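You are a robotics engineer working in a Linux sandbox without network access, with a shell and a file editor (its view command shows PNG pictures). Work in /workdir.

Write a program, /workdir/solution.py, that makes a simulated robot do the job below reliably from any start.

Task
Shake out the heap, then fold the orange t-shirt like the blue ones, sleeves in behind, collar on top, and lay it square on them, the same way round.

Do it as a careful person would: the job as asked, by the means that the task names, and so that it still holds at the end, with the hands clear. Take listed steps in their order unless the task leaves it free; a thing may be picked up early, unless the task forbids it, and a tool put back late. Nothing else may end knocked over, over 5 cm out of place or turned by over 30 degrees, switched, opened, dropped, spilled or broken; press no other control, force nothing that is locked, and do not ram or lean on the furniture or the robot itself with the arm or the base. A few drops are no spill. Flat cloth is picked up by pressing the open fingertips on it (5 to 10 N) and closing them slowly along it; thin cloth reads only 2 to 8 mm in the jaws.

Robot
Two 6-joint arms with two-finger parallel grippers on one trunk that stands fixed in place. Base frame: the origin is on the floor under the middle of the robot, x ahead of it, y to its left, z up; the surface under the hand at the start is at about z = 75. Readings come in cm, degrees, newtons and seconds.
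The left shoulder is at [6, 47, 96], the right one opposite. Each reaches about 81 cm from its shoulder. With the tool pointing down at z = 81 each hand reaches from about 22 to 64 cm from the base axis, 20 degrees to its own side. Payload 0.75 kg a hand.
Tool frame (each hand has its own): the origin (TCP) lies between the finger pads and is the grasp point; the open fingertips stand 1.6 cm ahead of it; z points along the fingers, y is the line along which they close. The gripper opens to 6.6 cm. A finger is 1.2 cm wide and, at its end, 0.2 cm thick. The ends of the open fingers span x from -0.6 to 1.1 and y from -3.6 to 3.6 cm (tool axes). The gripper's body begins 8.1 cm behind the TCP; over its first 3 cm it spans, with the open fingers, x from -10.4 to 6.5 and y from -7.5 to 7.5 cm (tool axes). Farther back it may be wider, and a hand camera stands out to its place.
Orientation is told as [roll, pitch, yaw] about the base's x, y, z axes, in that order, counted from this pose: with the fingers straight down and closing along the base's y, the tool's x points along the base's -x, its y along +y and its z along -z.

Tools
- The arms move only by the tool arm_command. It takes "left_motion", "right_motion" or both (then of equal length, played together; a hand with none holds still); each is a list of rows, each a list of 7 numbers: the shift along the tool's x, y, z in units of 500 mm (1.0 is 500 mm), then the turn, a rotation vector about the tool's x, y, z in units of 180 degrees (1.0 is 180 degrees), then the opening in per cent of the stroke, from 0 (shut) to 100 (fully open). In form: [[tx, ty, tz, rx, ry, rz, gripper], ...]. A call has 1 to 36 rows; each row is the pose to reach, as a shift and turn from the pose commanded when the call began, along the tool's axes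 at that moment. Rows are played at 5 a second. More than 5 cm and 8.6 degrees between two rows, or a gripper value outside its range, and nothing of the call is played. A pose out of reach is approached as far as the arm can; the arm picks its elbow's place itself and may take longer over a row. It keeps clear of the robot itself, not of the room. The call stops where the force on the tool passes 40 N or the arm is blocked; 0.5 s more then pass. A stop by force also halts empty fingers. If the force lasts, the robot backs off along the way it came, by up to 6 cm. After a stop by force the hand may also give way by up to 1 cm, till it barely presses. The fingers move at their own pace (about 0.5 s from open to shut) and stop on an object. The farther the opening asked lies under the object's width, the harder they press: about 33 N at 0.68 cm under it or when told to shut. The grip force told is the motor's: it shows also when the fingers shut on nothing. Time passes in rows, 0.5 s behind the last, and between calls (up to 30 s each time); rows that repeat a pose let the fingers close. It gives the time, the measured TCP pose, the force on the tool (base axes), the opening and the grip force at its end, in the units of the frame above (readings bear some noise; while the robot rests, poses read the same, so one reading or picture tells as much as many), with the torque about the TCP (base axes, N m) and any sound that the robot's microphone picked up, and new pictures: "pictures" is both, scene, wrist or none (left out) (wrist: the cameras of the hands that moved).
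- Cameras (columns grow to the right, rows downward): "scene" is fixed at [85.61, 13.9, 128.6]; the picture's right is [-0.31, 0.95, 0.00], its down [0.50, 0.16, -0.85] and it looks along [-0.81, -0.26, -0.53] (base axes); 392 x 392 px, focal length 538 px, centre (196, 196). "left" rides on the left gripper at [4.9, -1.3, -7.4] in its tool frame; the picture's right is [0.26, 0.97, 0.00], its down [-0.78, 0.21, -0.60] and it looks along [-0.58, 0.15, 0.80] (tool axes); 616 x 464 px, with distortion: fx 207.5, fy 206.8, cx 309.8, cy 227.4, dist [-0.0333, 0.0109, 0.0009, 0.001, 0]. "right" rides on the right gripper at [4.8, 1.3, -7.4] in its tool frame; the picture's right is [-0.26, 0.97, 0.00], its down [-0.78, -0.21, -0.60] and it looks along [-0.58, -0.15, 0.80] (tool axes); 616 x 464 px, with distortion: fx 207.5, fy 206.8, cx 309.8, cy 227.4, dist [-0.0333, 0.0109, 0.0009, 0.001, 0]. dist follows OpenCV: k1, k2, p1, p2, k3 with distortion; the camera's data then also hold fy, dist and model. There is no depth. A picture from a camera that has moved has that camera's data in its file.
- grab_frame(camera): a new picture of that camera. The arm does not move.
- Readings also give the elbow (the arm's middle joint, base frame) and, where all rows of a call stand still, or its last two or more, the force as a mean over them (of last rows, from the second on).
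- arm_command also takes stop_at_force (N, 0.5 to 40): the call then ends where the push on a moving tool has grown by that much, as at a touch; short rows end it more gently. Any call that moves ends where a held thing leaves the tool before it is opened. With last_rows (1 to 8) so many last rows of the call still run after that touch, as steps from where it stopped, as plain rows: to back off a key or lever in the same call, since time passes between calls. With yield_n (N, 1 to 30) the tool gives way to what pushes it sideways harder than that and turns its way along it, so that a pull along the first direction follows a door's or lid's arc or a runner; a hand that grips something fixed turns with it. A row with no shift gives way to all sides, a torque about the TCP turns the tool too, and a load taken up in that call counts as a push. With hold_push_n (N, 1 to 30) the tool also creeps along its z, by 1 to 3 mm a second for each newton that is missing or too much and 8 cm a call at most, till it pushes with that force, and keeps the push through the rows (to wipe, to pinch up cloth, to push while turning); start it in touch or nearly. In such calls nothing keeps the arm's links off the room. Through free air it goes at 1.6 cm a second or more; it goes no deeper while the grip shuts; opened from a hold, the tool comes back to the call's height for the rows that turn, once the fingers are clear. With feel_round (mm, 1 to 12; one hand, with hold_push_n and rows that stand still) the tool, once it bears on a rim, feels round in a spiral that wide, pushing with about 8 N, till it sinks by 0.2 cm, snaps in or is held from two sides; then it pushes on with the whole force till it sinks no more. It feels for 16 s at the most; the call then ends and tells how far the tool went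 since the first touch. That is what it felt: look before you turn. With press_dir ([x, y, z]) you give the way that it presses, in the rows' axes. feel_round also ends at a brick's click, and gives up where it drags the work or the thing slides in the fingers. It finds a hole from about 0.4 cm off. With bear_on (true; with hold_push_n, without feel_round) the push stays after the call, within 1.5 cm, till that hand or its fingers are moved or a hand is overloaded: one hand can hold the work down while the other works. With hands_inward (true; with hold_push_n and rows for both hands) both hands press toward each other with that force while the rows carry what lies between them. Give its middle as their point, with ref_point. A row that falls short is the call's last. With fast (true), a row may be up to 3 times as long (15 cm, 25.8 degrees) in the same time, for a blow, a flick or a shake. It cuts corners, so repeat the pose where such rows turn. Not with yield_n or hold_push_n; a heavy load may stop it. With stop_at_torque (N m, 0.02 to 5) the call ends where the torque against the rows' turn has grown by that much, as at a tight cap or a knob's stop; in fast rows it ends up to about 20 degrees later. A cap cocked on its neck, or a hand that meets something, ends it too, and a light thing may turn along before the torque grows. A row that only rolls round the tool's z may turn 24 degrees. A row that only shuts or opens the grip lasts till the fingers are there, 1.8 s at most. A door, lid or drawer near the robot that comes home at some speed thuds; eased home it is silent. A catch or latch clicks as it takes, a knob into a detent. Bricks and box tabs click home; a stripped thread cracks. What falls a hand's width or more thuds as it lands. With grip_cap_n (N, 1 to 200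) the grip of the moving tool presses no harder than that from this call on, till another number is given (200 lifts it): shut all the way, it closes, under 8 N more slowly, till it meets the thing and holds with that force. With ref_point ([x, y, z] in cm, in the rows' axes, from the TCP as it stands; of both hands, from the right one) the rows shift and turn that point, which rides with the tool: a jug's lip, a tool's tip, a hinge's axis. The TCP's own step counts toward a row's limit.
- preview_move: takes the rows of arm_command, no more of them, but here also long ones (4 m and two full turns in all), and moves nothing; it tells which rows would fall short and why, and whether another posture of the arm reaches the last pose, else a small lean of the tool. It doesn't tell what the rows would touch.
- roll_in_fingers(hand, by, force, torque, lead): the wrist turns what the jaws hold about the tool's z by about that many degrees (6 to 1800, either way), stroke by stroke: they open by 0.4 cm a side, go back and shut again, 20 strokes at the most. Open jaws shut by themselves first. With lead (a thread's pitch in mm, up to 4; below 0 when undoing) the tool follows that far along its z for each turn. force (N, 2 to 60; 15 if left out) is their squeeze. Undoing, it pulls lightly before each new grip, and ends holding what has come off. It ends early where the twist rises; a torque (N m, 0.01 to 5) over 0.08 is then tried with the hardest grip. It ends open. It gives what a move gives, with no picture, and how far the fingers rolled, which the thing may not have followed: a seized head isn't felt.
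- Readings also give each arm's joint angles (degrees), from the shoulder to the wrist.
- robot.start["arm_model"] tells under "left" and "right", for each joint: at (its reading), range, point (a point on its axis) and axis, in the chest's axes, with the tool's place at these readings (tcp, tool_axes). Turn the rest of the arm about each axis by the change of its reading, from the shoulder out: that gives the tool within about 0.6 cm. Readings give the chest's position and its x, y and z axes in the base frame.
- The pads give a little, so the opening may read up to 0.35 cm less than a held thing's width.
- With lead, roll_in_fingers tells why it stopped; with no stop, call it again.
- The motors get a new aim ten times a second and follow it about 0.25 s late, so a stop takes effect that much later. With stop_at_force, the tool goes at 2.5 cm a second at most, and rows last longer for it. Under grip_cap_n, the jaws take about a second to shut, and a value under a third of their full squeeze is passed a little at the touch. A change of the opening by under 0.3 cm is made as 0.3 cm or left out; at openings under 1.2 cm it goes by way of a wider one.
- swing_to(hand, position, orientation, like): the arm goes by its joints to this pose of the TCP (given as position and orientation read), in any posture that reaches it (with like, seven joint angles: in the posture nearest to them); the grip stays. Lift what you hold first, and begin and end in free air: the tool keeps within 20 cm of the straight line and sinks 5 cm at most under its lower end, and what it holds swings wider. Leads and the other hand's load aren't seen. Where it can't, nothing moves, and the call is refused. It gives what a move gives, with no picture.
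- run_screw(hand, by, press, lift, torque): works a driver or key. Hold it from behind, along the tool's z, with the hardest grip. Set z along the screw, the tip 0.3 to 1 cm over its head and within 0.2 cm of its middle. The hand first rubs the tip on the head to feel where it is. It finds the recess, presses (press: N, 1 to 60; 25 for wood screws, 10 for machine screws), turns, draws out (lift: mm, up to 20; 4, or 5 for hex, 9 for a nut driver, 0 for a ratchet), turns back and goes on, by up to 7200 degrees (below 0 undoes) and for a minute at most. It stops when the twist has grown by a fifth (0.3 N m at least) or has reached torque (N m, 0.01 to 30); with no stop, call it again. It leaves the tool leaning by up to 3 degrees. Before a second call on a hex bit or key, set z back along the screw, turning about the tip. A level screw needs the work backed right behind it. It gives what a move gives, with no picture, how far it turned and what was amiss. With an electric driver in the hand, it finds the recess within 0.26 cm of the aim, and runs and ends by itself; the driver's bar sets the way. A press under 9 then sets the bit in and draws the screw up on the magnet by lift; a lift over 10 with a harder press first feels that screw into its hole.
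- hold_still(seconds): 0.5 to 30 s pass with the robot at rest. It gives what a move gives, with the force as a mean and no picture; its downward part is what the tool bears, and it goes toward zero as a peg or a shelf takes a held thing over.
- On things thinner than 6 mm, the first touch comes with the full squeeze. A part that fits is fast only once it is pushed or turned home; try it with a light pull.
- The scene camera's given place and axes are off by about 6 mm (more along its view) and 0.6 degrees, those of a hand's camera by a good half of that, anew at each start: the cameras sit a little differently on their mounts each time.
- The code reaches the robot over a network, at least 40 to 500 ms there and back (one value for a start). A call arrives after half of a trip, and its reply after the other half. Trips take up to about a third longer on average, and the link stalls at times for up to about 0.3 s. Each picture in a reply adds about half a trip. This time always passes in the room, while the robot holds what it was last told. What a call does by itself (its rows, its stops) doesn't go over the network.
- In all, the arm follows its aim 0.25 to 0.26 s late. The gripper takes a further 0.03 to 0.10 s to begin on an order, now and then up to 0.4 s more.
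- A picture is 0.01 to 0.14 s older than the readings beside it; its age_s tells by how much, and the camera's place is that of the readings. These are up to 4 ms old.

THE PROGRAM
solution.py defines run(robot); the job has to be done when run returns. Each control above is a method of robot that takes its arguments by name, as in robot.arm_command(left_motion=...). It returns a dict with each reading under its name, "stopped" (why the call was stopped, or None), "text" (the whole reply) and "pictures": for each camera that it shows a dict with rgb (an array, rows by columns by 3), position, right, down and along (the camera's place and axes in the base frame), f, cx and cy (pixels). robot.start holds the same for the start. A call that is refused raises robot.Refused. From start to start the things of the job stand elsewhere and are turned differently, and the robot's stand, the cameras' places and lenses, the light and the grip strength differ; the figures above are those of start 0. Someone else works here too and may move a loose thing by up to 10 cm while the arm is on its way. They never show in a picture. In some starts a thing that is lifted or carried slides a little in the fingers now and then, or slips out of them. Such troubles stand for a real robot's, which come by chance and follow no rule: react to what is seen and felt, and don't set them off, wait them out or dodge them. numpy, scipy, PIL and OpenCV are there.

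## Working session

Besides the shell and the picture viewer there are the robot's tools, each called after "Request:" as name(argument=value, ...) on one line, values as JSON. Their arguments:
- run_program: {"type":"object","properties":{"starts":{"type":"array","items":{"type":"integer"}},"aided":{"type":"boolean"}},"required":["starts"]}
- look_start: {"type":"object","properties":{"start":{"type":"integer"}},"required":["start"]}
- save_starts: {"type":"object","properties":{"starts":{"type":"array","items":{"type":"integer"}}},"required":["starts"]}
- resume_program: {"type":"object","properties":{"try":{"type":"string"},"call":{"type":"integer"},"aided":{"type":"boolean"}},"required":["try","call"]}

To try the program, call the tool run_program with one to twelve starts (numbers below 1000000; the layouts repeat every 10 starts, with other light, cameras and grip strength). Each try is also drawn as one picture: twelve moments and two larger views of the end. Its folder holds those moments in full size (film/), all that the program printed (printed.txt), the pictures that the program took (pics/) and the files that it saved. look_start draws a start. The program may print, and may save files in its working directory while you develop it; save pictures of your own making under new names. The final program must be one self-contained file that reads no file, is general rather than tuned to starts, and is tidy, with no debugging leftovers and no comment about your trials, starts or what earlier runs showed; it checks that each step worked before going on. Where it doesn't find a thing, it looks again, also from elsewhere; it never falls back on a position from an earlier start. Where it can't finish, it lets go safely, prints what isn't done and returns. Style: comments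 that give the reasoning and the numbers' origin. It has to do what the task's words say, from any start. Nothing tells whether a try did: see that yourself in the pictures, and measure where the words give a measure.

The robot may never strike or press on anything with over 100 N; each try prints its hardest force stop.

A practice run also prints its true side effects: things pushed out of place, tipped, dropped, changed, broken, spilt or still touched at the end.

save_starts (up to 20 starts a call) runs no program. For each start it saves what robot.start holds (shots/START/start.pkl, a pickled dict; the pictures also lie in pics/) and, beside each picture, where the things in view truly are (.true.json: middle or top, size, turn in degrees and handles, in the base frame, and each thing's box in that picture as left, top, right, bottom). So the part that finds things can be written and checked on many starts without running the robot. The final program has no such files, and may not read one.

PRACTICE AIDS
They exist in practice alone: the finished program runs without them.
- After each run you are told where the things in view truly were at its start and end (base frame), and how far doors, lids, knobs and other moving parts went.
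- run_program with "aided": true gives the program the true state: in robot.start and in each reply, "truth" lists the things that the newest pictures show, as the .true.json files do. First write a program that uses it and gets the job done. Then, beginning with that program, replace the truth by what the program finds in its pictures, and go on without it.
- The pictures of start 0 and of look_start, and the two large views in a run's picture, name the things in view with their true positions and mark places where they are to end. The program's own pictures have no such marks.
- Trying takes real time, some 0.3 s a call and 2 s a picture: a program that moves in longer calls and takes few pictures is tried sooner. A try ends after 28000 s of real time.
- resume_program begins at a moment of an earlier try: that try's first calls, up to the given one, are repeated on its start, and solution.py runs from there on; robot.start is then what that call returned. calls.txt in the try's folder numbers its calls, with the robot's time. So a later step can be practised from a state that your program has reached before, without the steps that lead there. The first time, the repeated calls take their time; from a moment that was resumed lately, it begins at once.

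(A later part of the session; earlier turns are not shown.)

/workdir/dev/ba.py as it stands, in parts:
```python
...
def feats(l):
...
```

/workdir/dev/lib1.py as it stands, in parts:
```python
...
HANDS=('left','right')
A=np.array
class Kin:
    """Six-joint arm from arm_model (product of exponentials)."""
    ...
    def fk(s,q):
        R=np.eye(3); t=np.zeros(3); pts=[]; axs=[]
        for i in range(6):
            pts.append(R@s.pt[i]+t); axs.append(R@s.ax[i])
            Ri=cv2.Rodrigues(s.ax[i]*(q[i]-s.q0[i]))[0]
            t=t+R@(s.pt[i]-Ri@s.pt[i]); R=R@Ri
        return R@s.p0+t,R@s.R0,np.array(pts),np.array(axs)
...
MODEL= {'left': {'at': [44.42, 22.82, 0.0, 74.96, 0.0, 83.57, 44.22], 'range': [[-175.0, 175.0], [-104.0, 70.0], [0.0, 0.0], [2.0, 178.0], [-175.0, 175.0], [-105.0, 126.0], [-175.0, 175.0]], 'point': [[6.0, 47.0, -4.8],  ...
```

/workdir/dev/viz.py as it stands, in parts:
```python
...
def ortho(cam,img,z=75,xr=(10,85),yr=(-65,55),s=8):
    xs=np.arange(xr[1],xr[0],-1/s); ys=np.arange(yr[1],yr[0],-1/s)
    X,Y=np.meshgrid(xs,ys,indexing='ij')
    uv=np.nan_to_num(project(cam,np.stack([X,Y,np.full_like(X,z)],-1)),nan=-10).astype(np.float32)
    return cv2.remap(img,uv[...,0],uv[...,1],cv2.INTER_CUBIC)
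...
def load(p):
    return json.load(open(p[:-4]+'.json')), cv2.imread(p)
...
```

```bash
cd /workdir && cat > dev/ba2.py <<'E'
exec(open('/workdir/dev/ba.py').read().split("if __name__")[0])
np.set_printoptions(precision=2,suppress=True,linewidth=200)
def pose(p): return np.array(p['position'],float),Rot.from_matrix(np.array([p['right'],p['down'],p['along']]).T).as_matrix()
def withpose(p,c,R): return dict(p,position=c,right=R[:,0],down=R[:,1],along=R[:,2])
def rays(p,xy):
    c,R=pose(p); d=(np.c_[xy,np.full(len(xy),75.)]-c)@R; return d/np.linalg.norm(d,axis=1)[:,None]
def pixray(p,uv):
    K=np.array([[p['f'],0,p['cx']],[0,p.get('fy',p['f']),p['cy']],[0,0,1]])
    n=cv2.undistortPoints(np.array(uv,float).reshape(-1,1,2),K,np.array(p.get('dist',[0]*5),float)).reshape(-1,2)
    d=np.c_[n,np.ones(len(n))]; return d/np.linalg.norm(d,axis=1)[:,None]
def solve(log,obs,x0=None):
    n=len(log); P=[pose(l['pic']) for l in log]
    C0=np.array([p[0] for p in P]); R0_=np.array([p[1] for p in P])
    I=np.concatenate([[i]*len(a) for (i,j),(a,b) in obs.items()]); J=np.concatenate([[j]*len(a) for (i,j),(a,b) in obs.items()])
    Da=np.vstack([a for a,b in obs.values()]); Db=np.vstack([b for a,b in obs.values()])
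    an=[]
    for i,l in enumerate(log):
        for t in l['truth']:
            if t['name'] in('test button','charger switch','screwdriver') and 'box' in t:
                b=t['box']
                if t['name']=='screwdriver' or min(b)<0 or b[2]>616: continue
                an.append((i,np.array(t['centre']),pixray(l['pic'],[(b[0]+b[2])/2-0.5,(b[1]+b[3])/2-0.5])[0]))
    ai=np.array([a[0] for a in an]); aP=np.array([a[1] for a in an]); aD=np.array([a[2] for a in an])
    def poses(x):
        x=x.reshape(n,6); return C0+x[:,:3],Rot.from_rotvec(np.radians(x[:,3:])).as_matrix()@R0_
    def res(x):
        C,R=poses(x)
        d=np.einsum('nij,nj->ni',R[I],Da); X=C[I]+d*((75-C[I,2])/d[:,2])[:,None]
        e=np.einsum('nji,nj->ni',R[J],X-C[J]); e/=np.linalg.norm(e,axis=1)[:,None]
        r=(e-Db)*250; r/=np.sqrt(1+(r**2).sum(1,keepdims=True)/1.5**2)**0.8
        e=np.einsum('nji,nj->ni',R[ai],aP-C[ai]); e/=np.linalg.norm(e,axis=1)[:,None]
        return np.r_[r.ravel(),((e-aD)*250*2).ravel(),(x.reshape(n,6)/[2,2,2,8,8,8]).ravel()]
    x=np.zeros(n*6) if x0 is None else x0
    for it in range(25):
        r=res(x); Jm=np.stack([(res(x+1e-4*np.eye(len(x))[k])-r)/1e-4 for k in range(len(x))],1)
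        d=np.linalg.solve(Jm.T@Jm,-Jm.T@r); x=x+d
        if np.abs(d).max()<0.01: break
    r=res(x); print('matches',len(I),'med px',np.median(np.linalg.norm(r[:3*len(I)].reshape(-1,3),axis=1)),'anchors',len(an),np.abs(r[3*len(I):3*len(I)+3*len(an)]).mean()/2,it)
    return x,poses(x)
def dense(log,cams):
    ims=[];ms=[]
    for l,c in zip(log,cams):
        im=feats(dict(l,pic=c))[2]; o=ortho(c,c['rgb'],75,XR,YR,S).astype(int)
        bad=(o[...,0]>1.6*o[...,1])|(o[...,2]>o[...,0])|(im==128)&(cv2.blur((im==128).astype(np.float32),(5,5))>0.9)
        ims.append(cv2.GaussianBlur(im,(0,0),1)); ms.append(cv2.erode((~bad).astype(np.uint8),np.ones((45,45))))
    obs={}
    for i in range(len(log)):
        for j in range(i):
            m=(ms[i]&ms[j])[::24,::24]; pa=[];pb=[]
            for r,c in np.argwhere(m)*24:
                if r<24 or c<24 or r>ims[i].shape[0]-25 or c>ims[i].shape[1]-25: continue
                t=cv2.matchTemplate(ims[j][r-22:r+23,c-22:c+23],ims[i][r-16:r+17,c-16:c+17],cv2.TM_CCOEFF_NORMED)
                a,b=np.unravel_index(t.argmax(),t.shape)
                if t[a,b]<0.6 or min(a,b)==0 or max(a,b)==12: continue
                ca=2*t[a,b]-t[a-1,b]-t[a+1,b]; cb=2*t[a,b]-t[a,b-1]-t[a,b+1]
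                if min(ca,cb)<0.025: continue
                da=a-6+(t[a+1,b]-t[a-1,b])/2/ca; db=b-6+(t[a,b+1]-t[a,b-1])/2/cb
                pa.append([XR[1]-r/S,YR[1]-c/S]); pb.append([XR[1]-(r+da)/S,YR[1]-(c+db)/S])
            if len(pa)>3: obs[i,j]=(rays(cams[i],np.array(pa)),rays(cams[j],np.array(pb)))
    return obs
if __name__=='__main__':
  for run in sys.argv[1:]:
    log=pickle.load(open('/workdir/runs/%s/log.pkl'%run,'rb')); M=pickle.load(open('/workdir/dev/M_%s.pkl'%run,'rb'))
    obs={(i,j):(rays(log[i]['pic'],a[:30]),rays(log[j]['pic'],b[:30])) for (i,j),(a,b) in M.items()}
    x,(C,R)=solve(log,obs)
    for k in range(2):
        obs=dense(log,[withpose(l['pic'],C[i],R[i]) for i,l in enumerate(log)])
        x,(C,R)=solve(log,obs,x)
    pickle.dump((C,R),open('/workdir/dev/true_%s.pkl'%run,'wb'))
    for i,l in enumerate(log):
        h=l['cam']; xx=x.reshape(-1,6)[i]
        if h=='scene': print(xx); continue
        p=np.array(l['read'][h+'_position']); dR=Rot.from_rotvec(np.radians(xx[3:])).as_matrix()
        tcp=C[i]+dR@(p-l['pic']['position'])-p
        print(h[0],sum(len(v[0]) for k,v in obs.items() if i in k),'cam',xx[:3],'rot',xx[3:],'tcp',tcp,'q',np.array(l['read'][h+'_joint angles']).round()[[0,1,3,4,5,6]])
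E
time python3 dev/ba2.py 007_start9 007_start0
```

```text
Traceback (most recent call last):
  File "/workdir/dev/ba2.py", line 65, in <module>
    x,(C,R)=solve(log,obs)
            ~~~~~^^^^^^^^^
  File "/workdir/dev/ba2.py", line 35, in solve
    r=res(x); Jm=np.stack([(res(x+1e-4*np.eye(len(x))[k])-r)/1e-4 for k in range(len(x))],1)
  File "/workdir/dev/ba2.py", line 31, in res
    e=np.einsum('nji,nj->ni',R[ai],aP-C[ai]); e/=np.linalg.norm(e,axis=1)[:,None]
                             ~^^^^
IndexError: arrays used as indices must be of integer (or boolean) type

real	0m0.388s
user	0m0.543s
sys	0m0.048s
```

```bash
cd /workdir && python3 - <<'E'
import pickle
log=pickle.load(open('/workdir/runs/007_start9/log.pkl','rb'))
print(log[5]['truth'][:4], log[5]['pic'].keys())
E
ls runs/007_start9/pics | head
```

```text
[{'name': 'orange t-shirt', 'centre': [36.6, -18.4, 77.1], 'corners': [[40.4, -11.2, 77.7], [32.9, -8.6, 76.0], [28.1, -26.2, 76.4], [45.8, -27.5, 75.4]], 'top_z': 81.2, 'own_corners': [[29.4, -25.4, 75.2], [34.6, -24.7, 77.1], [44.7, -27.7, 75.3], [34.2, -8.8, 75.1]], 'lies_open': 0.27, 'neck': [44.7, -22.6, 75.8]}, {'name': 'test button', 'centre': [55.0, 2.0, 77.0], 'moves': 'slides', 'axis': [0.0, 0.0, -1.0], 'now': -0.0, 'shut_open': [0.0, 0.3]}, {'name': 'duster', 'centre': [49.0, 38.0, 75.3], 'corners': [[57.5, 31.5, 75.1], [55.4, 46.3, 75.1], [40.4, 44.5, 75.1], [42.8, 29.6, 75.1]], 'top_z': 76.5, 'own_corners': [[40.4, 44.5, 75.1], [40.4, 43.9, 75.3], [40.8, 44.0, 75.4], [41.2, 44.4, 75.6]], 'lies_open': 0.27}, {'name': 'battery tester', 'centre': [59.0, 2.0, 76.5], 'size': [7.4, 10.5, 3.1], 'yaw': -90.0, 'tilt': 0, 'foot_top_z': [75.0, 78.1]}] dict_keys(['position', 'right', 'down', 'along', 'f', 'cx', 'cy', 'fy', 'dist', 'model', 'age_s', 'rgb'])
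000_left.json
000_left.png
000_right.json
000_right.png
000_scene.json
000_scene.png
001_scene.json
001_scene.png
004_right.json
004_right.png
```

```bash
cd /workdir && python3 - <<'E'
s=open('dev/ba2.py').read()
s=s.replace("""        e=np.einsum('nji,nj->ni',R[ai],aP-C[ai]); e/=np.linalg.norm(e,axis=1)[:,None]
        return np.r_[r.ravel(),((e-aD)*250*2).ravel(),(x.reshape(n,6)/[2,2,2,8,8,8]).ravel()]""","""        X=x.reshape(n,6); tcp=X[:,:3]+np.cross(np.radians(X[:,3:]),arm)
        return np.r_[r.ravel(),(tcp/0.8).ravel(),(X[:,3:]/6).ravel(),X[0,3:]/0.5]""")
s=s.replace("    def poses(x):","    arm=np.array([np.array(l['read'][l['cam']+'_position'])-l['pic']['position'] if l['cam']!='scene' else np.zeros(3) for l in log])\n    def poses(x):")
s=s.replace(",'anchors',len(an),np.abs(r[3*len(I):3*len(I)+3*len(an)]).mean()/2,it)",",it)")
open('dev/ba2.py','w').write(s)
E
time python3 dev/ba2.py 007_start9 007_start0
```

```text
matches 3530 med px 3.3348928702513616 24
matches 20 med px 0.2387437886086743 3
matches 618 med px 3.3822815423471853 24
[0. 0. 0. 0. 0. 0.]
r 84 cam [ 0.25 -0.84  0.75] rot [1.17 6.83 6.47] tcp [-0.55 -0.18  0.2 ] q [48.  1. 86.  0. 94. 48.]
r 4 cam [-0.19  0.78 -0.26] rot [-5.25 -2.38 -3.3 ] tcp [ 0.01 -0.16  0.1 ] q [54.  1. 86. -4. 85. 54.]
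r 27 cam [ 0.17  0.92 -0.52] rot [-0.65 -1.31 -4.83] tcp [ 0.2   0.42 -0.39] q [44. 23. 71. -0. 88. 44.]
r 30 cam [-0.69  0.64 -0.44] rot [-1.9  -5.56 -4.73] tcp [ 0.16 -0.03  0.  ] q [44. 17. 82. -0. 74. -1.]
r 0 cam [0. 0. 0.] rot [ 0. -0.  0.] tcp [0. 0. 0.] q [ 33.   3. 104.  28.  60. -69.]
r 0 cam [0. 0. 0.] rot [ 0.  0. -0.] tcp [0. 0. 0.] q [  34.   17.   76.    2.   78. -101.]
r 17 cam [ 0.14 -0.64  0.36] rot [-0.35 -0.75 -3.96] tcp [ 0.38 -0.42  0.3 ] q [  34.   17.   79.    2.   75. -151.]
r 0 cam [0. 0. 0.] rot [0. 0. 0.] tcp [0. 0. 0.] q [ 35.  27.  79.  -0.  75. -56.]
r 0 cam [0. 0. 0.] rot [ 0. -0. -0.] tcp [0. 0. 0.] q [61. 16. 96. -9. 47. 20.]
r 0 cam [0. 0. 0.] rot [-0.  0.  0.] tcp [0. 0. 0.] q [ 57.  18. 102.   0.  51.  56.]
r 0 cam [0. 0. 0.] rot [0. 0. 0.] tcp [0. 0. 0.] q [40. 34. 77.  0. 56. 40.]
r 0 cam [0. 0. 0.] rot [ 0.  0. -0.] tcp [0. 0. 0.] q [32. 14. 85. -5. 74. 77.]
r 0 cam [0. 0. 0.] rot [0. 0. 0.] tcp [0. 0. 0.] q [ 34.   9.  89.  -6.  76. 125.]
r 0 cam [0. 0. 0.] rot [0. 0. 0.] tcp [0. 0. 0.] q [ 13.  -3. 106.  -0.  79.  12.]
r 55 cam [ 1.13 -0.67  0.09] rot [1.35 6.22 7.32] tcp [ 0.11  0.23 -0.48] q [ 45. -14.  96.  -4.  86.  14.]
r 77 cam [ 0.16 -0.65  0.74] rot [1.04 6.75 6.38] tcp [-0.63 -0.01  0.19] q [48.  1. 86. -0. 95. 48.]
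l 130 cam [0.07 1.43 2.95] rot [-11.94  16.03  -9.23] tcp [-2.16 -0.85  1.88] q [48.  2. 83.  0. 96. 48.]
l 129 cam [ 2.88 -1.29  2.57] rot [ 4.59 31.26  1.87] tcp [-1.46 -0.53  0.62] q [54.  2. 84. -4. 87. 54.]
l 113 cam [ 0.65 -1.05  0.95] rot [16.9  10.36 -0.04] tcp [-0.71  1.16  0.94] q [44. 23. 69. -0. 90. 43.]
l 37 cam [-0.74 -0.53 -0.42] rot [ 5.74 -9.43  1.47] tcp [0.38 0.25 0.21] q [44. 17. 80.  0. 76. -2.]
l 4 cam [-0.17 -0.27  0.85] rot [6.73 3.43 2.36] tcp [-0.13  0.32 -0.11] q [ 33.   2. 103.  28.  62. -68.]
l 57 cam [-2.23 -0.86  1.  ] rot [  9.49 -30.98  -6.69] tcp [1.36 0.39 0.26] q [  34.   17.   75.    2.   80. -101.]
l 54 cam [-1.25 -0.1   1.14] rot [  5.24 -13.85  -1.13] tcp [0.71 0.72 0.26] q [  34.   17.   78.    2.   76. -151.]
l 8 cam [ 0.17  0.07 -0.01] rot [-0.69  1.2  -0.99] tcp [-0.07 -0.04  0.03] q [ 35.  26.  78.  -0.  76. -56.]
l 4 cam [-0.12  0.13 -0.43] rot [-2.23 -3.3  -0.5 ] tcp [ 0.11 -0.1   0.1 ] q [61. 15. 94. -8. 48. 19.]
l 0 cam [0. 0. 0.] rot [ 0.  0. -0.] tcp [0. 0. 0.] q [ 57.  17. 101.   1.  52.  56.]
l 0 cam [0. 0. 0.] rot [ 0. -0.  0.] tcp [0. 0. 0.] q [40. 33. 76. -0. 57. 40.]
l 40 cam [-0.25  0.08 -0.11] rot [ 5.85  4.88 -9.18] tcp [-0.13  0.17  0.02] q [32. 14. 84. -5. 75. 77.]
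l 81 cam [-1.91  0.44  0.51] rot [ -5.34 -10.8  -11.65] tcp [ 0.43 -0.49  0.3 ] q [ 34.   8.  87.  -6.  78. 124.]
l 18 cam [-0.11  1.16  0.4 ] rot [-7.09  0.68 -2.91] tcp [-0.16 -0.01  0.26] q [ 13.  -3. 104.   0.  80.  12.]
l 123 cam [-0.58  1.6  -1.35] rot [-15.43  -7.16  -0.52] tcp [0.05 0.12 0.26] q [ 44. -14.  94.  -4.  87.  14.]
l 144 cam [ 2.96  0.8  -0.46] rot [-24.46  12.61  14.82] tcp [ 1.13 -1.62 -1.42] q [48.  1. 84. -0. 96. 48.]
matches 4394 med px 3.388773356177991 24Traceback (most recent call last):
  File "/workdir/dev/ba2.py", line 69, in <module>
    x,(C,R)=solve(log,obs,x)
            ~~~~~^^^^^^^^^^^
  File "/workdir/dev/ba2.py", line 14, in solve
    I=np.concatenate([[i]*len(a) for (i,j),(a,b) in obs.items()]); J=np.concatenate([[j]*len(a) for (i,j),(a,b) in obs.items()])
ValueError: need at least one array to concatenate

real	0m23.771s
user	0m30.042s
sys	0m3.134s
```

```bash
cd /workdir && python3 - <<'E'
s=open('dev/ba2.py').read()
s=s.replace("r=(e-Db)*250; r/=np.sqrt(1+(r**2).sum(1,keepdims=True)/1.5**2)**0.8","r=(e-Db)*250")
s=s.replace("        d=np.linalg.solve(Jm.T@Jm,-Jm.T@r); x=x+d","""        w=np.ones(len(r)); e2=(r[:3*len(I)].reshape(-1,3)**2).sum(1); sc=max(0.5,np.sqrt(np.median(e2))*1.5)
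        w[:3*len(I)]=np.repeat(1/(1+e2/sc**2)/(sc*1.5)**2,3)
        d=np.linalg.solve(Jm.T@(Jm*w[:,None]),-Jm.T@(r*w)); x=x+d""").replace("range(25)","range(14)")
open('dev/ba2.py','w').write(s)
E
time python3 dev/ba2.py 007_start9 007_start0
```

```text
matches 3530 med px 0.7776401678902016 13
matches 1686 med px 0.22106877952917425 7
matches 1686 med px 0.21399263473703706 6
[ 0.57 -0.17  0.2  -0.04 -0.06 -0.24]
r 180 cam [0.41 0.52 0.62] rot [2.54 2.72 0.49] tcp [0.06 0.89 0.35] q [48.  1. 86.  0. 94. 48.]
r 182 cam [0.35 0.3  0.48] rot [2.11 2.79 0.54] tcp [0.02 0.61 0.18] q [54.  1. 86. -4. 85. 54.]
r 79 cam [0.39 0.31 0.61] rot [2.8  2.23 0.05] tcp [0.1  0.68 0.36] q [44. 23. 71. -0. 88. 44.]
r 118 cam [-0.01  0.17  0.43] rot [ 2.68  1.65 -0.24] tcp [-0.19  0.46  0.44] q [44. 17. 82. -0. 74. -1.]
r 35 cam [ 0.4  -0.03  0.11] rot [ 3.45  1.03 -1.19] tcp [0.49 0.18 0.57] q [ 33.   3. 104.  28.  60. -69.]
r 0 cam [-0. -0. -0.] rot [ 0. -0. -0.] tcp [0. 0. 0.] q [  34.   17.   76.    2.   78. -101.]
r 62 cam [ 0.46 -0.28  0.1 ] rot [ 3.05  1.45 -0.18] tcp [0.27 0.14 0.31] q [  34.   17.   79.    2.   75. -151.]
r 0 cam [0. 0. 0.] rot [0. 0. 0.] tcp [0. 0. 0.] q [ 35.  27.  79.  -0.  75. -56.]
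r 44 cam [ 0.37 -0.28  0.11] rot [ 1.77  2.32 -0.94] tcp [ 0.24 -0.23 -0.01] q [61. 16. 96. -9. 47. 20.]
r 4 cam [ 0.43 -0.    0.32] rot [ 2.44  1.89 -1.84] tcp [0.2  0.12 0.14] q [ 57.  18. 102.   0.  51.  56.]
r 0 cam [0. 0. 0.] rot [0. 0. 0.] tcp [0. 0. 0.] q [40. 34. 77.  0. 56. 40.]
r 0 cam [0. 0. 0.] rot [ 0.  0. -0.] tcp [0. 0. 0.] q [32. 14. 85. -5. 74. 77.]
r 0 cam [0. 0. 0.] rot [0. 0. 0.] tcp [0. 0. 0.] q [ 34.   9.  89.  -6.  76. 125.]
r 5 cam [-0.01 -0.03  0.04] rot [ 4.45 -0.18 -0.25] tcp [ 0.01  0.54 -0.03] q [ 13.  -3. 106.  -0.  79.  12.]
r 191 cam [-0.16  0.45  0.25] rot [2.45 1.88 0.9 ] tcp [-0.39  0.81  0.15] q [ 45. -14.  96.  -4.  86.  14.]
r 183 cam [0.4  0.55 0.57] rot [2.55 2.69 0.48] tcp [0.06 0.93 0.3 ] q [48.  1. 86. -0. 95. 48.]
l 221 cam [-0.55 -0.19 -0.14] rot [-2.84 -1.81  0.45] tcp [-0.33 -0.52 -0.04] q [48.  2. 83.  0. 96. 48.]
l 257 cam [-0.59 -0.3   0.02] rot [-2.92 -1.38  0.31] tcp [-0.44 -0.6   0.13] q [54.  2. 84. -4. 87. 54.]
l 205 cam [-0.63 -0.35 -0.11] rot [-2.41 -2.11  0.56] tcp [-0.37 -0.61  0.02] q [44. 23. 69. -0. 90. 43.]
l 124 cam [-0.85  0.14 -0.37] rot [-2.99 -2.76  0.64] tcp [-0.5  -0.14  0.06] q [44. 17. 80.  0. 76. -2.]
l 173 cam [-0.25  0.48 -0.39] rot [-2.13 -2.6   2.34] tcp [ 0.26  0.39 -0.04] q [ 33.   2. 103.  28.  62. -68.]
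l 114 cam [-0.3   0.64  0.11] rot [-3.19 -3.11  0.86] tcp [0.16 0.23 0.33] q [  34.   17.   75.    2.   80. -101.]
l 109 cam [0.53 0.19 0.29] rot [-3.03 -1.88  0.56] tcp [ 0.8  -0.26  0.27] q [  34.   17.   78.    2.   76. -151.]
l 98 cam [-0.19  0.29 -0.45] rot [-2.48 -2.36  0.8 ] tcp [ 0.18 -0.01 -0.18] q [ 35.  26.  78.  -0.  76. -56.]
l 35 cam [-0.77  0.19 -0.23] rot [-3.82 -1.28  0.11] tcp [-0.65 -0.11  0.21] q [61. 15. 94. -8. 48. 19.]
l 4 cam [ 0.01  0.05 -0.06] rot [-4.3   0.45  0.92] tcp [-0.05 -0.39 -0.09] q [ 57.  17. 101.   1.  52.  56.]
l 23 cam [-0.23 -0.25  0.06] rot [-2.75 -1.1   0.78] tcp [-0.11 -0.48  0.18] q [40. 33. 76. -0. 57. 40.]
l 74 cam [-0.55 -0.2   0.14] rot [-2.79 -2.48  0.03] tcp [-0.25 -0.54  0.11] q [32. 14. 84. -5. 75. 77.]
l 170 cam [-0.14 -0.66  0.33] rot [-2.35 -2.16  0.3 ] tcp [ 0.11 -0.97  0.14] q [ 34.   8.  87.  -6.  78. 124.]
l 120 cam [-0.    0.24 -0.4 ] rot [-1.74 -2.41  0.74] tcp [ 0.29  0.08 -0.24] q [ 13.  -3. 104.   0.  80.  12.]
l 317 cam [-0.52 -0.11 -0.2 ] rot [-2.72 -2.09  0.29] tcp [-0.3  -0.36  0.13] q [ 44. -14.  94.  -4.  87.  14.]
l 216 cam [-0.54 -0.26 -0.14] rot [-2.75 -1.82  0.42] tcp [-0.32 -0.58 -0.05] q [48.  1. 84. -0. 96. 48.]
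matches 4394 med px 0.5599460422878975 8
matches 1341 med px 0.14761404573942052 6
matches 1399 med px 0.14839454292888138 4
[-0.47 -0.75 -0.58 -0.2  -0.12 -0.02]
r 203 cam [-0.16  0.4  -0.18] rot [ 0.25 -2.7  -1.99] tcp [0.13 0.26 0.04] q [48.  2. 84. -0. 95. 48.]
r 222 cam [-0.24  0.46 -0.06] rot [ 0.93 -2.65 -1.85] tcp [0.04 0.37 0.2 ] q [54.  2. 85. -4. 86. 54.]
r 99 cam [-0.3   0.49 -0.21] rot [-0.17 -2.79 -1.69] tcp [0.01 0.32 0.03] q [44. 22. 71. -0. 88. 43.]
r 86 cam [-0.31  0.62 -0.23] rot [ 0.41 -2.42 -1.49] tcp [0.05 0.53 0.02] q [43. 16. 81.  0. 74. -2.]
r 4 cam [-0.22  0.07 -0.01] rot [-0.14 -1.08 -1.15] tcp [ 0.02  0.03 -0.  ] q [ 33.   2. 104.  28.  61. -69.]
r 20 cam [-0.51 -0.01  0.13] rot [ 0.19 -1.85 -1.46] tcp [-0.15  0.06  0.1 ] q [  34.   17.   76.    2.   79. -101.]
r 110 cam [-0.69  0.23  0.1 ] rot [-0.33 -1.99 -1.49] tcp [-0.37  0.28 -0.05] q [  34.   17.   79.    2.   75. -151.]
r 0 cam [-0.  0.  0.] rot [-0. -0. -0.] tcp [0. 0. 0.] q [ 35.  26.  79.  -0.  75. -56.]
r 4 cam [-0.04  0.08 -0.26] rot [ 3.47 -1.3  -0.01] tcp [0.06 0.36 0.15] q [61. 15. 96. -9. 47. 20.]
r 25 cam [ 0.24 -0.27 -0.26] rot [ 2.88 -1.04  0.37] tcp [ 0.36  0.11 -0.16] q [ 57.  17. 102.   0.  51.  56.]
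r 0 cam [-0.  0. -0.] rot [-0. -0.  0.] tcp [0. 0. 0.] q [40. 33. 77.  0. 56. 40.]
r 10 cam [-0.17 -0.13 -0.13] rot [-0.26 -2.57 -1.15] tcp [ 0.05 -0.23  0.06] q [32. 14. 85. -5. 74. 77.]
r 0 cam [-0.  0. -0.] rot [-0. -0.  0.] tcp [0. 0. 0.] q [ 34.   8.  88.  -6.  77. 124.]
r 9 cam [-0.16  0.07 -0.3 ] rot [-1.89 -2.02 -1.04] tcp [ 0.07 -0.26 -0.08] q [ 13.  -4. 106.   0.  79.  13.]
r 154 cam [-0.16  0.49 -0.06] rot [ 0.68 -2.47 -2.05] tcp [0.16 0.33 0.24] q [ 44. -14.  95.  -4.  86.  14.]
r 198 cam [-0.19  0.42 -0.2 ] rot [ 0.27 -2.78 -2.  ] tcp [0.12 0.28 0.04] q [48.  1. 85. -0. 95. 48.]
l 116 cam [ 0.08 -0.32  0.45] rot [-0.82  0.69  3.8 ] tcp [-0.11 -0.11  0.37] q [48.  1. 85. -0. 96. 48.]
l 111 cam [ 0.02 -0.25  0.45] rot [-1.29  1.17  3.78] tcp [-0.17 -0.02  0.32] q [54.  1. 85. -4. 86. 54.]
l 130 cam [ 0.15 -0.32  0.53] rot [-0.98  0.71  3.95] tcp [-0.05 -0.13  0.45] q [44. 22. 70.  0. 88. 44.]
l 113 cam [ 0.13 -0.28  0.42] rot [-1.65  1.39  4.01] tcp [ 0.19 -0.11  0.39] q [44. 17. 80.  0. 75. -2.]
l 158 cam [-0.11 -0.09  0.29] rot [-1.54  2.42  3.96] tcp [ 0.27 -0.1   0.44] q [ 33.   3. 104.  29.  61. -68.]
l 146 cam [-0.14  0.    0.16] rot [-2.11  1.2   3.88] tcp [ 0.07 -0.37  0.39] q [  34.   17.   75.    2.   79. -101.]
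l 105 cam [0.02 0.2  0.15] rot [-2.19  1.46  3.96] tcp [-0.03 -0.38  0.33] q [  34.   17.   78.    2.   76. -151.]
l 39 cam [-0.1  -0.09  0.21] rot [-1.93  0.67  4.27] tcp [ 0.18 -0.25  0.36] q [ 35.  26.  79.  -0.  76. -56.]
l 21 cam [-0.11 -0.05  0.38] rot [-2.28  1.95  4.1 ] tcp [0.02 0.2  0.34] q [61. 15. 95. -9. 48. 20.]
l 0 cam [0. 0. 0.] rot [-0.  0. -0.] tcp [0. 0. 0.] q [ 57.  17. 102.   1.  52.  56.]
l 0 cam [-0.  0. -0.] rot [-0. -0. -0.] tcp [0. 0. 0.] q [40. 33. 77.  0. 56. 40.]
l 91 cam [ 0.19 -0.21  0.39] rot [-1.8   0.57  4.02] tcp [-0.19 -0.18  0.22] q [32. 14. 85. -5. 75. 78.]
l 110 cam [0.17 0.16 0.36] rot [-2.2   0.79  4.02] tcp [-0.27 -0.15  0.18] q [ 34.   8.  88.  -6.  77. 124.]
l 161 cam [ 0.3  -0.44  0.07] rot [-1.46  0.18  4.23] tcp [ 0.18 -0.28  0.02] q [ 13.  -4. 106.   0.  79.  12.]
l 202 cam [-0.14  0.02  0.07] rot [-2.3   0.96  3.53] tcp [-0.12  0.17  0.05] q [ 44. -14.  95.  -4.  86.  14.]
l 72 cam [ 0.05 -0.27  0.37] rot [-0.9   0.63  3.81] tcp [-0.13 -0.07  0.3 ] q [48.  1. 84. -0. 96. 48.]
real	0m28.520s
user	0m32.739s
sys	0m3.620s
```

```bash
cd /workdir && cat > dev/ba3.py <<'E'
exec(open('/workdir/dev/ba2.py').read().rsplit("if __name__",1)[0])
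K={h:Kin(MODEL[h],A([0,0,96.]),np.eye(3)) for h in HANDS}
def fit(log,obs,mode,verbose=False):
    n=len(log); P=[pose(l['pic']) for l in log]
    C0=np.array([p[0] for p in P]); R0_=np.array([p[1] for p in P])
    I=np.concatenate([[i]*len(a) for (i,j),(a,b) in obs.items()]); J=np.concatenate([[j]*len(a) for (i,j),(a,b) in obs.items()])
    Da=np.vstack([a for a,b in obs.values()]); Db=np.vstack([b for a,b in obs.values()])
    NP=21
    B=np.zeros((n,6,2*NP+6))
    for i,l in enumerate(log):
        h=l['cam']
        if h=='scene': B[i,:,-6:]=np.diag([1,1,1]+[np.pi/180]*3); continue
        o=HANDS.index(h)*NP; q=np.radians(A(l['read'][h+'_joint angles'])[K[h].use]); p,R,pts,axs=K[h].fk(q)
        r=np.pi/180
        B[i,3:,o:o+6]=axs.T*r
        B[i,:3,o:o+6]=np.cross(axs,C0[i]-(pts if 'J' in mode else p)).T*r
        B[i,3:,o+6:o+9]=R*r; B[i,:3,o+9:o+12]=R
        if 'B' in mode: B[i,:3,o+12:o+15]=np.eye(3)
        if 'T' in mode:
            B[i,3:,o+15:o+18]=np.eye(3)*r; B[i,:3,o+15:o+18]=np.cross(np.eye(3),C0[i]-p).T*r
        if 'G' in mode:
            for k,j in enumerate((1,2,4)):
                tq=np.cross(0.5*(p+pts[4])-pts[j],[0,0,-1])@axs[j]/40
                B[i,3:,o+18+k]=axs[j]*r*tq; B[i,:3,o+18+k]=np.cross(axs[j],C0[i]-pts[j])*r*tq
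    sig=np.r_[([3]*6+[.35]*3+[.25]*3+[1]*3+[3]*3+[1]*3)*2,[.5]*3,[.5]*3]
    def poses(x):
        d=B@x; return C0+d[:,:3],Rot.from_rotvec(d[:,3:]).as_matrix()@R0_
    def res(x):
        C,R=poses(x)
        d=np.einsum('nij,nj->ni',R[I],Da); X=C[I]+d*((75-C[I,2])/d[:,2])[:,None]
        e=np.einsum('nji,nj->ni',R[J],X-C[J]); e/=np.linalg.norm(e,axis=1)[:,None]
        return np.r_[((e-Db)*250).ravel(),x/sig]
    x=np.zeros(len(sig))
    for it in range(20):
        r=res(x); Jm=np.stack([(res(x+1e-4*np.eye(len(x))[k])-r)/1e-4 for k in range(len(x))],1)
        w=np.ones(len(r)); e2=(r[:3*len(I)].reshape(-1,3)**2).sum(1); sc=max(0.5,np.sqrt(np.median(e2))*1.5)
        w[:3*len(I)]=np.repeat(1/(1+e2/sc**2)/(sc*1.5)**2,3)
        x=x+np.linalg.solve(Jm.T@(Jm*w[:,None]),-Jm.T@(r*w))
    print(mode,'med px %.2f p90 %.2f'%(np.sqrt(np.median(e2)),np.sqrt(np.percentile(e2,90))))
    if verbose: print(x[:NP],x[NP:2*NP],x[-6:],sep='\n')
    return poses(x)
if __name__=='__main__':
  for run in sys.argv[1:]:
    log=pickle.load(open('/workdir/runs/%s/log.pkl'%run,'rb')); M=pickle.load(open('/workdir/dev/M_%s.pkl'%run,'rb'))
    obs={(i,j):(rays(log[i]['pic'],a[:30]),rays(log[j]['pic'],b[:30])) for (i,j),(a,b) in M.items()}
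    C,R=fit(log,obs,'JB',1)
    obs=dense(log,[withpose(l['pic'],C[i],R[i]) for i,l in enumerate(log)])
    for mode in ('J','JB','JBG','P','PB','PG','PT','JT','JBTG'): C,R=fit(log,obs,mode,mode in('J','JB','JBG','P'))
E
time python3 dev/ba3.py 007_start9 007_start0 007_start2
```

```text
JB med px 0.82 p90 2.64
[ 0.12  0.25 -0.1   0.52 -3.33  0.53 -0.28 -0.05 -0.03  0.49 -0.06 -0.19 -0.85  0.37  0.19  0.    0.    0.    0.    0.    0.  ]
[-1.36 -0.11 -0.01  3.88 -0.09 -1.43 -0.07 -0.15 -0.05  0.18  0.19 -0.36  0.13  0.04 -0.12  0.    0.    0.    0.    0.    0.  ]
[ 0.18 -0.1   0.05  0.03 -0.13 -0.14]
J med px 0.29 p90 0.90
[ 0.66  0.13 -0.06  0.62 -3.23  0.44 -0.38 -0.28 -0.01  0.58 -0.12 -0.22  0.    0.    0.    0.    0.    0.    0.    0.    0.  ]
[-2.06 -0.07  0.37  3.85 -0.28 -1.52 -0.04 -0.33 -0.04  0.3   0.2  -0.49  0.    0.    0.    0.    0.    0.    0.    0.    0.  ]
[ 0.37 -0.51  0.18 -0.33  0.09 -0.59]
JB med px 0.28 p90 0.86
[ 0.08 -0.04 -0.07  0.6  -3.2   0.44 -0.38 -0.27 -0.01  0.58 -0.12 -0.23 -1.01  0.53 -0.11  0.    0.    0.    0.    0.    0.  ]
[-1.42 -0.05  0.32  3.91 -0.31 -1.48  0.01 -0.24 -0.05  0.25  0.26 -0.42  0.03  0.3   0.09  0.    0.    0.    0.    0.    0.  ]
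[ 0.25 -0.21  0.25 -0.02  0.06 -0.23]
JBG med px 0.28 p90 0.86
[ 0.14 -0.4   0.32  0.6  -3.23  0.44 -0.4  -0.2  -0.01  0.54 -0.14 -0.24 -0.93  0.51 -0.18  0.    0.    0.    0.18 -0.33  0.4 ]
[-1.45 -0.24  0.44  3.94 -0.47 -1.46  0.03 -0.24 -0.06  0.24  0.28 -0.27  0.    0.3   0.21  0.    0.    0.    0.05  0.14  0.55]
[ 0.23 -0.2   0.23 -0.03  0.09 -0.28]
P med px 0.67 p90 2.31
[ 0.15  0.38  0.38  1.1  -4.74  0.57 -0.61  0.13  0.    0.34 -0.27 -0.03  0.    0.    0.    0.    0.    0.    0.    0.    0.  ]
[-2.93  0.53  0.53  4.76 -1.74 -2.88  0.07  0.17 -0.11 -0.24  0.39  0.22  0.    0.    0.    0.    0.    0.    0.    0.    0.  ]
[ 0.27 -0.07  0.07  0.01 -0.22 -0.22]
PB med px 0.52 p90 1.78
PG med px 0.60 p90 2.07
PT med px 0.48 p90 1.62
JT med px 0.27 p90 0.85
JBTG med px 0.26 p90 0.85
JB med px 0.63 p90 1.58
[-0.85 -0.56  0.44  1.34 -0.16  3.85 -0.17 -0.09 -0.07 -0.04  0.13 -0.22  0.26  0.08 -0.01  0.    0.    0.    0.    0.    0.  ]
[ 0.93 -0.17 -0.69 -2.25 -1.64  2.13 -0.09 -0.09  0.03 -0.3  -0.1   0.4  -0.39  0.43 -0.29  0.    0.    0.    0.    0.    0.  ]
[ 0.03 -0.13 -0.34  0.14 -0.23  0.44]
J med px 0.23 p90 0.58
[-1.19 -0.65  0.5   1.35 -0.23  3.86 -0.16 -0.04 -0.09 -0.06  0.14 -0.19  0.    0.    0.    0.    0.    0.    0.    0.    0.  ]
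[ 1.4   0.51 -1.31 -2.17 -1.42  2.17 -0.06  0.02  0.01 -0.37 -0.05  0.22  0.    0.    0.    0.    0.    0.    0.    0.    0.  ]
[ 0.09  0.07 -0.2   0.16 -0.26  0.59]
JB med px 0.22 p90 0.56
[-0.83 -0.52  0.47  1.36 -0.21  3.85 -0.18 -0.08 -0.08 -0.05  0.13 -0.22  0.36  0.09  0.01  0.    0.    0.    0.    0.    0.  ]
[ 0.89  0.34 -1.06 -2.23 -1.5   2.12 -0.07 -0.07  0.02 -0.31 -0.11  0.2  -0.37  0.43 -0.14  0.    0.    0.    0.    0.    0.  ]
[ 0.   -0.13 -0.34  0.05 -0.29  0.31]
JBG med px 0.22 p90 0.57
[-0.83 -0.3   0.55  1.35 -0.18  3.84 -0.17 -0.11 -0.09 -0.03  0.13 -0.23  0.33  0.1   0.05  0.    0.    0.   -0.09 -0.25  0.23]
[ 0.91  0.13 -0.97 -2.23 -1.52  2.14 -0.08 -0.05  0.02 -0.33 -0.1   0.23 -0.33  0.44 -0.16  0.    0.    0.    0.08  0.04  0.05]
[-0.   -0.14 -0.34  0.05 -0.29  0.31]
P med px 0.58 p90 1.18
[-0.79 -0.46 -0.46  1.58  0.49  3.3  -0.2   0.33 -0.06 -0.28  0.13 -0.45  0.    0.    0.    0.    0.    0.    0.    0.    0.  ]
[ 1.09 -0.78 -0.78 -1.71 -1.07  2.56  0.31 -0.22 -0.03 -0.23  0.34  0.2   0.    0.    0.    0.    0.    0.    0.    0.    0.  ]
[-0.21 -0.46 -0.32 -0.2  -0.19  0.17]
PB med px 0.35 p90 0.81
PG med px 0.43 p90 0.96
PT med px 0.37 p90 0.92
JT med px 0.21 p90 0.52
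JBTG med px 0.21 p90 0.51
JB med px 0.79 p90 3.43
[-1.35 -0.35 -0.07  3.65 -1.24  1.43  0.3  -0.16 -0.03  0.23  0.02 -0.12 -0.28  0.34 -0.19  0.    0.    0.    0.    0.    0.  ]
[-0.79  0.03 -0.15  3.62 -1.31 -1.6   0.19  0.02 -0.05  0.41  0.23 -0.78  0.28 -0.34  0.1   0.    0.    0.    0.    0.    0.  ]
[0. 0. 0. 0. 0. 0.]
J med px 0.33 p90 0.81
[-1.28 -0.13 -0.15  3.61 -1.15  1.51  0.26 -0.2  -0.04  0.24 -0.   -0.07  0.    0.    0.    0.    0.    0.    0.    0.    0.  ]
[-1.25 -0.51  0.37  3.37 -1.51 -1.81  0.14  0.09 -0.03  0.37  0.15 -0.63  0.    0.    0.    0.    0.    0.    0.    0.    0.  ]
[0. 0. 0. 0. 0. 0.]
JB med px 0.28 p90 0.74
[-1.21 -0.33 -0.06  3.62 -1.21  1.54  0.27 -0.08 -0.03  0.18  0.01 -0.02 -0.16  0.49  0.05  0.    0.    0.    0.    0.    0.  ]
[-0.83  0.05  0.13  3.67 -1.74 -1.58  0.09  0.09 -0.03  0.36  0.15 -0.41  0.16 -0.49  0.68  0.    0.    0.    0.    0.    0.  ]
[0. 0. 0. 0. 0. 0.]
JBG med px 0.27 p90 0.71
[-1.01 -0.38  0.19  3.63 -1.13  1.54  0.28 -0.08 -0.03  0.18  0.01 -0.12 -0.04  0.43 -0.09  0.    0.    0.    0.07 -0.38 -0.21]
[-0.99 -0.72  0.33  3.68 -1.91 -1.52  0.14  0.14 -0.04  0.33  0.2  -0.22  0.04 -0.43  0.73  0.    0.    0.    0.29  0.42  0.7 ]
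[0. 0. 0. 0. 0. 0.]
P med px 0.43 p90 1.11
[-0.99 -0.3  -0.3   4.51 -0.99  1.33  0.23  0.13 -0.03  0.04 -0.01 -0.08  0.    0.    0.    0.    0.    0.    0.    0.    0.  ]
[-1.41  0.15  0.15  4.23 -2.13 -2.14  0.13  0.17 -0.04  0.28  0.15 -0.5   0.    0.    0.    0.    0.    0.    0.    0.    0.  ]
[0. 0. 0. 0. 0. 0.]
PB med px 0.43 p90 1.07
PG med px 0.41 p90 1.04
PT med px 0.41 p90 1.05
JT med px 0.28 p90 0.73
JBTG med px 0.26 p90 0.71
real	0m22.744s
user	0m27.658s
sys	0m3.461s
```

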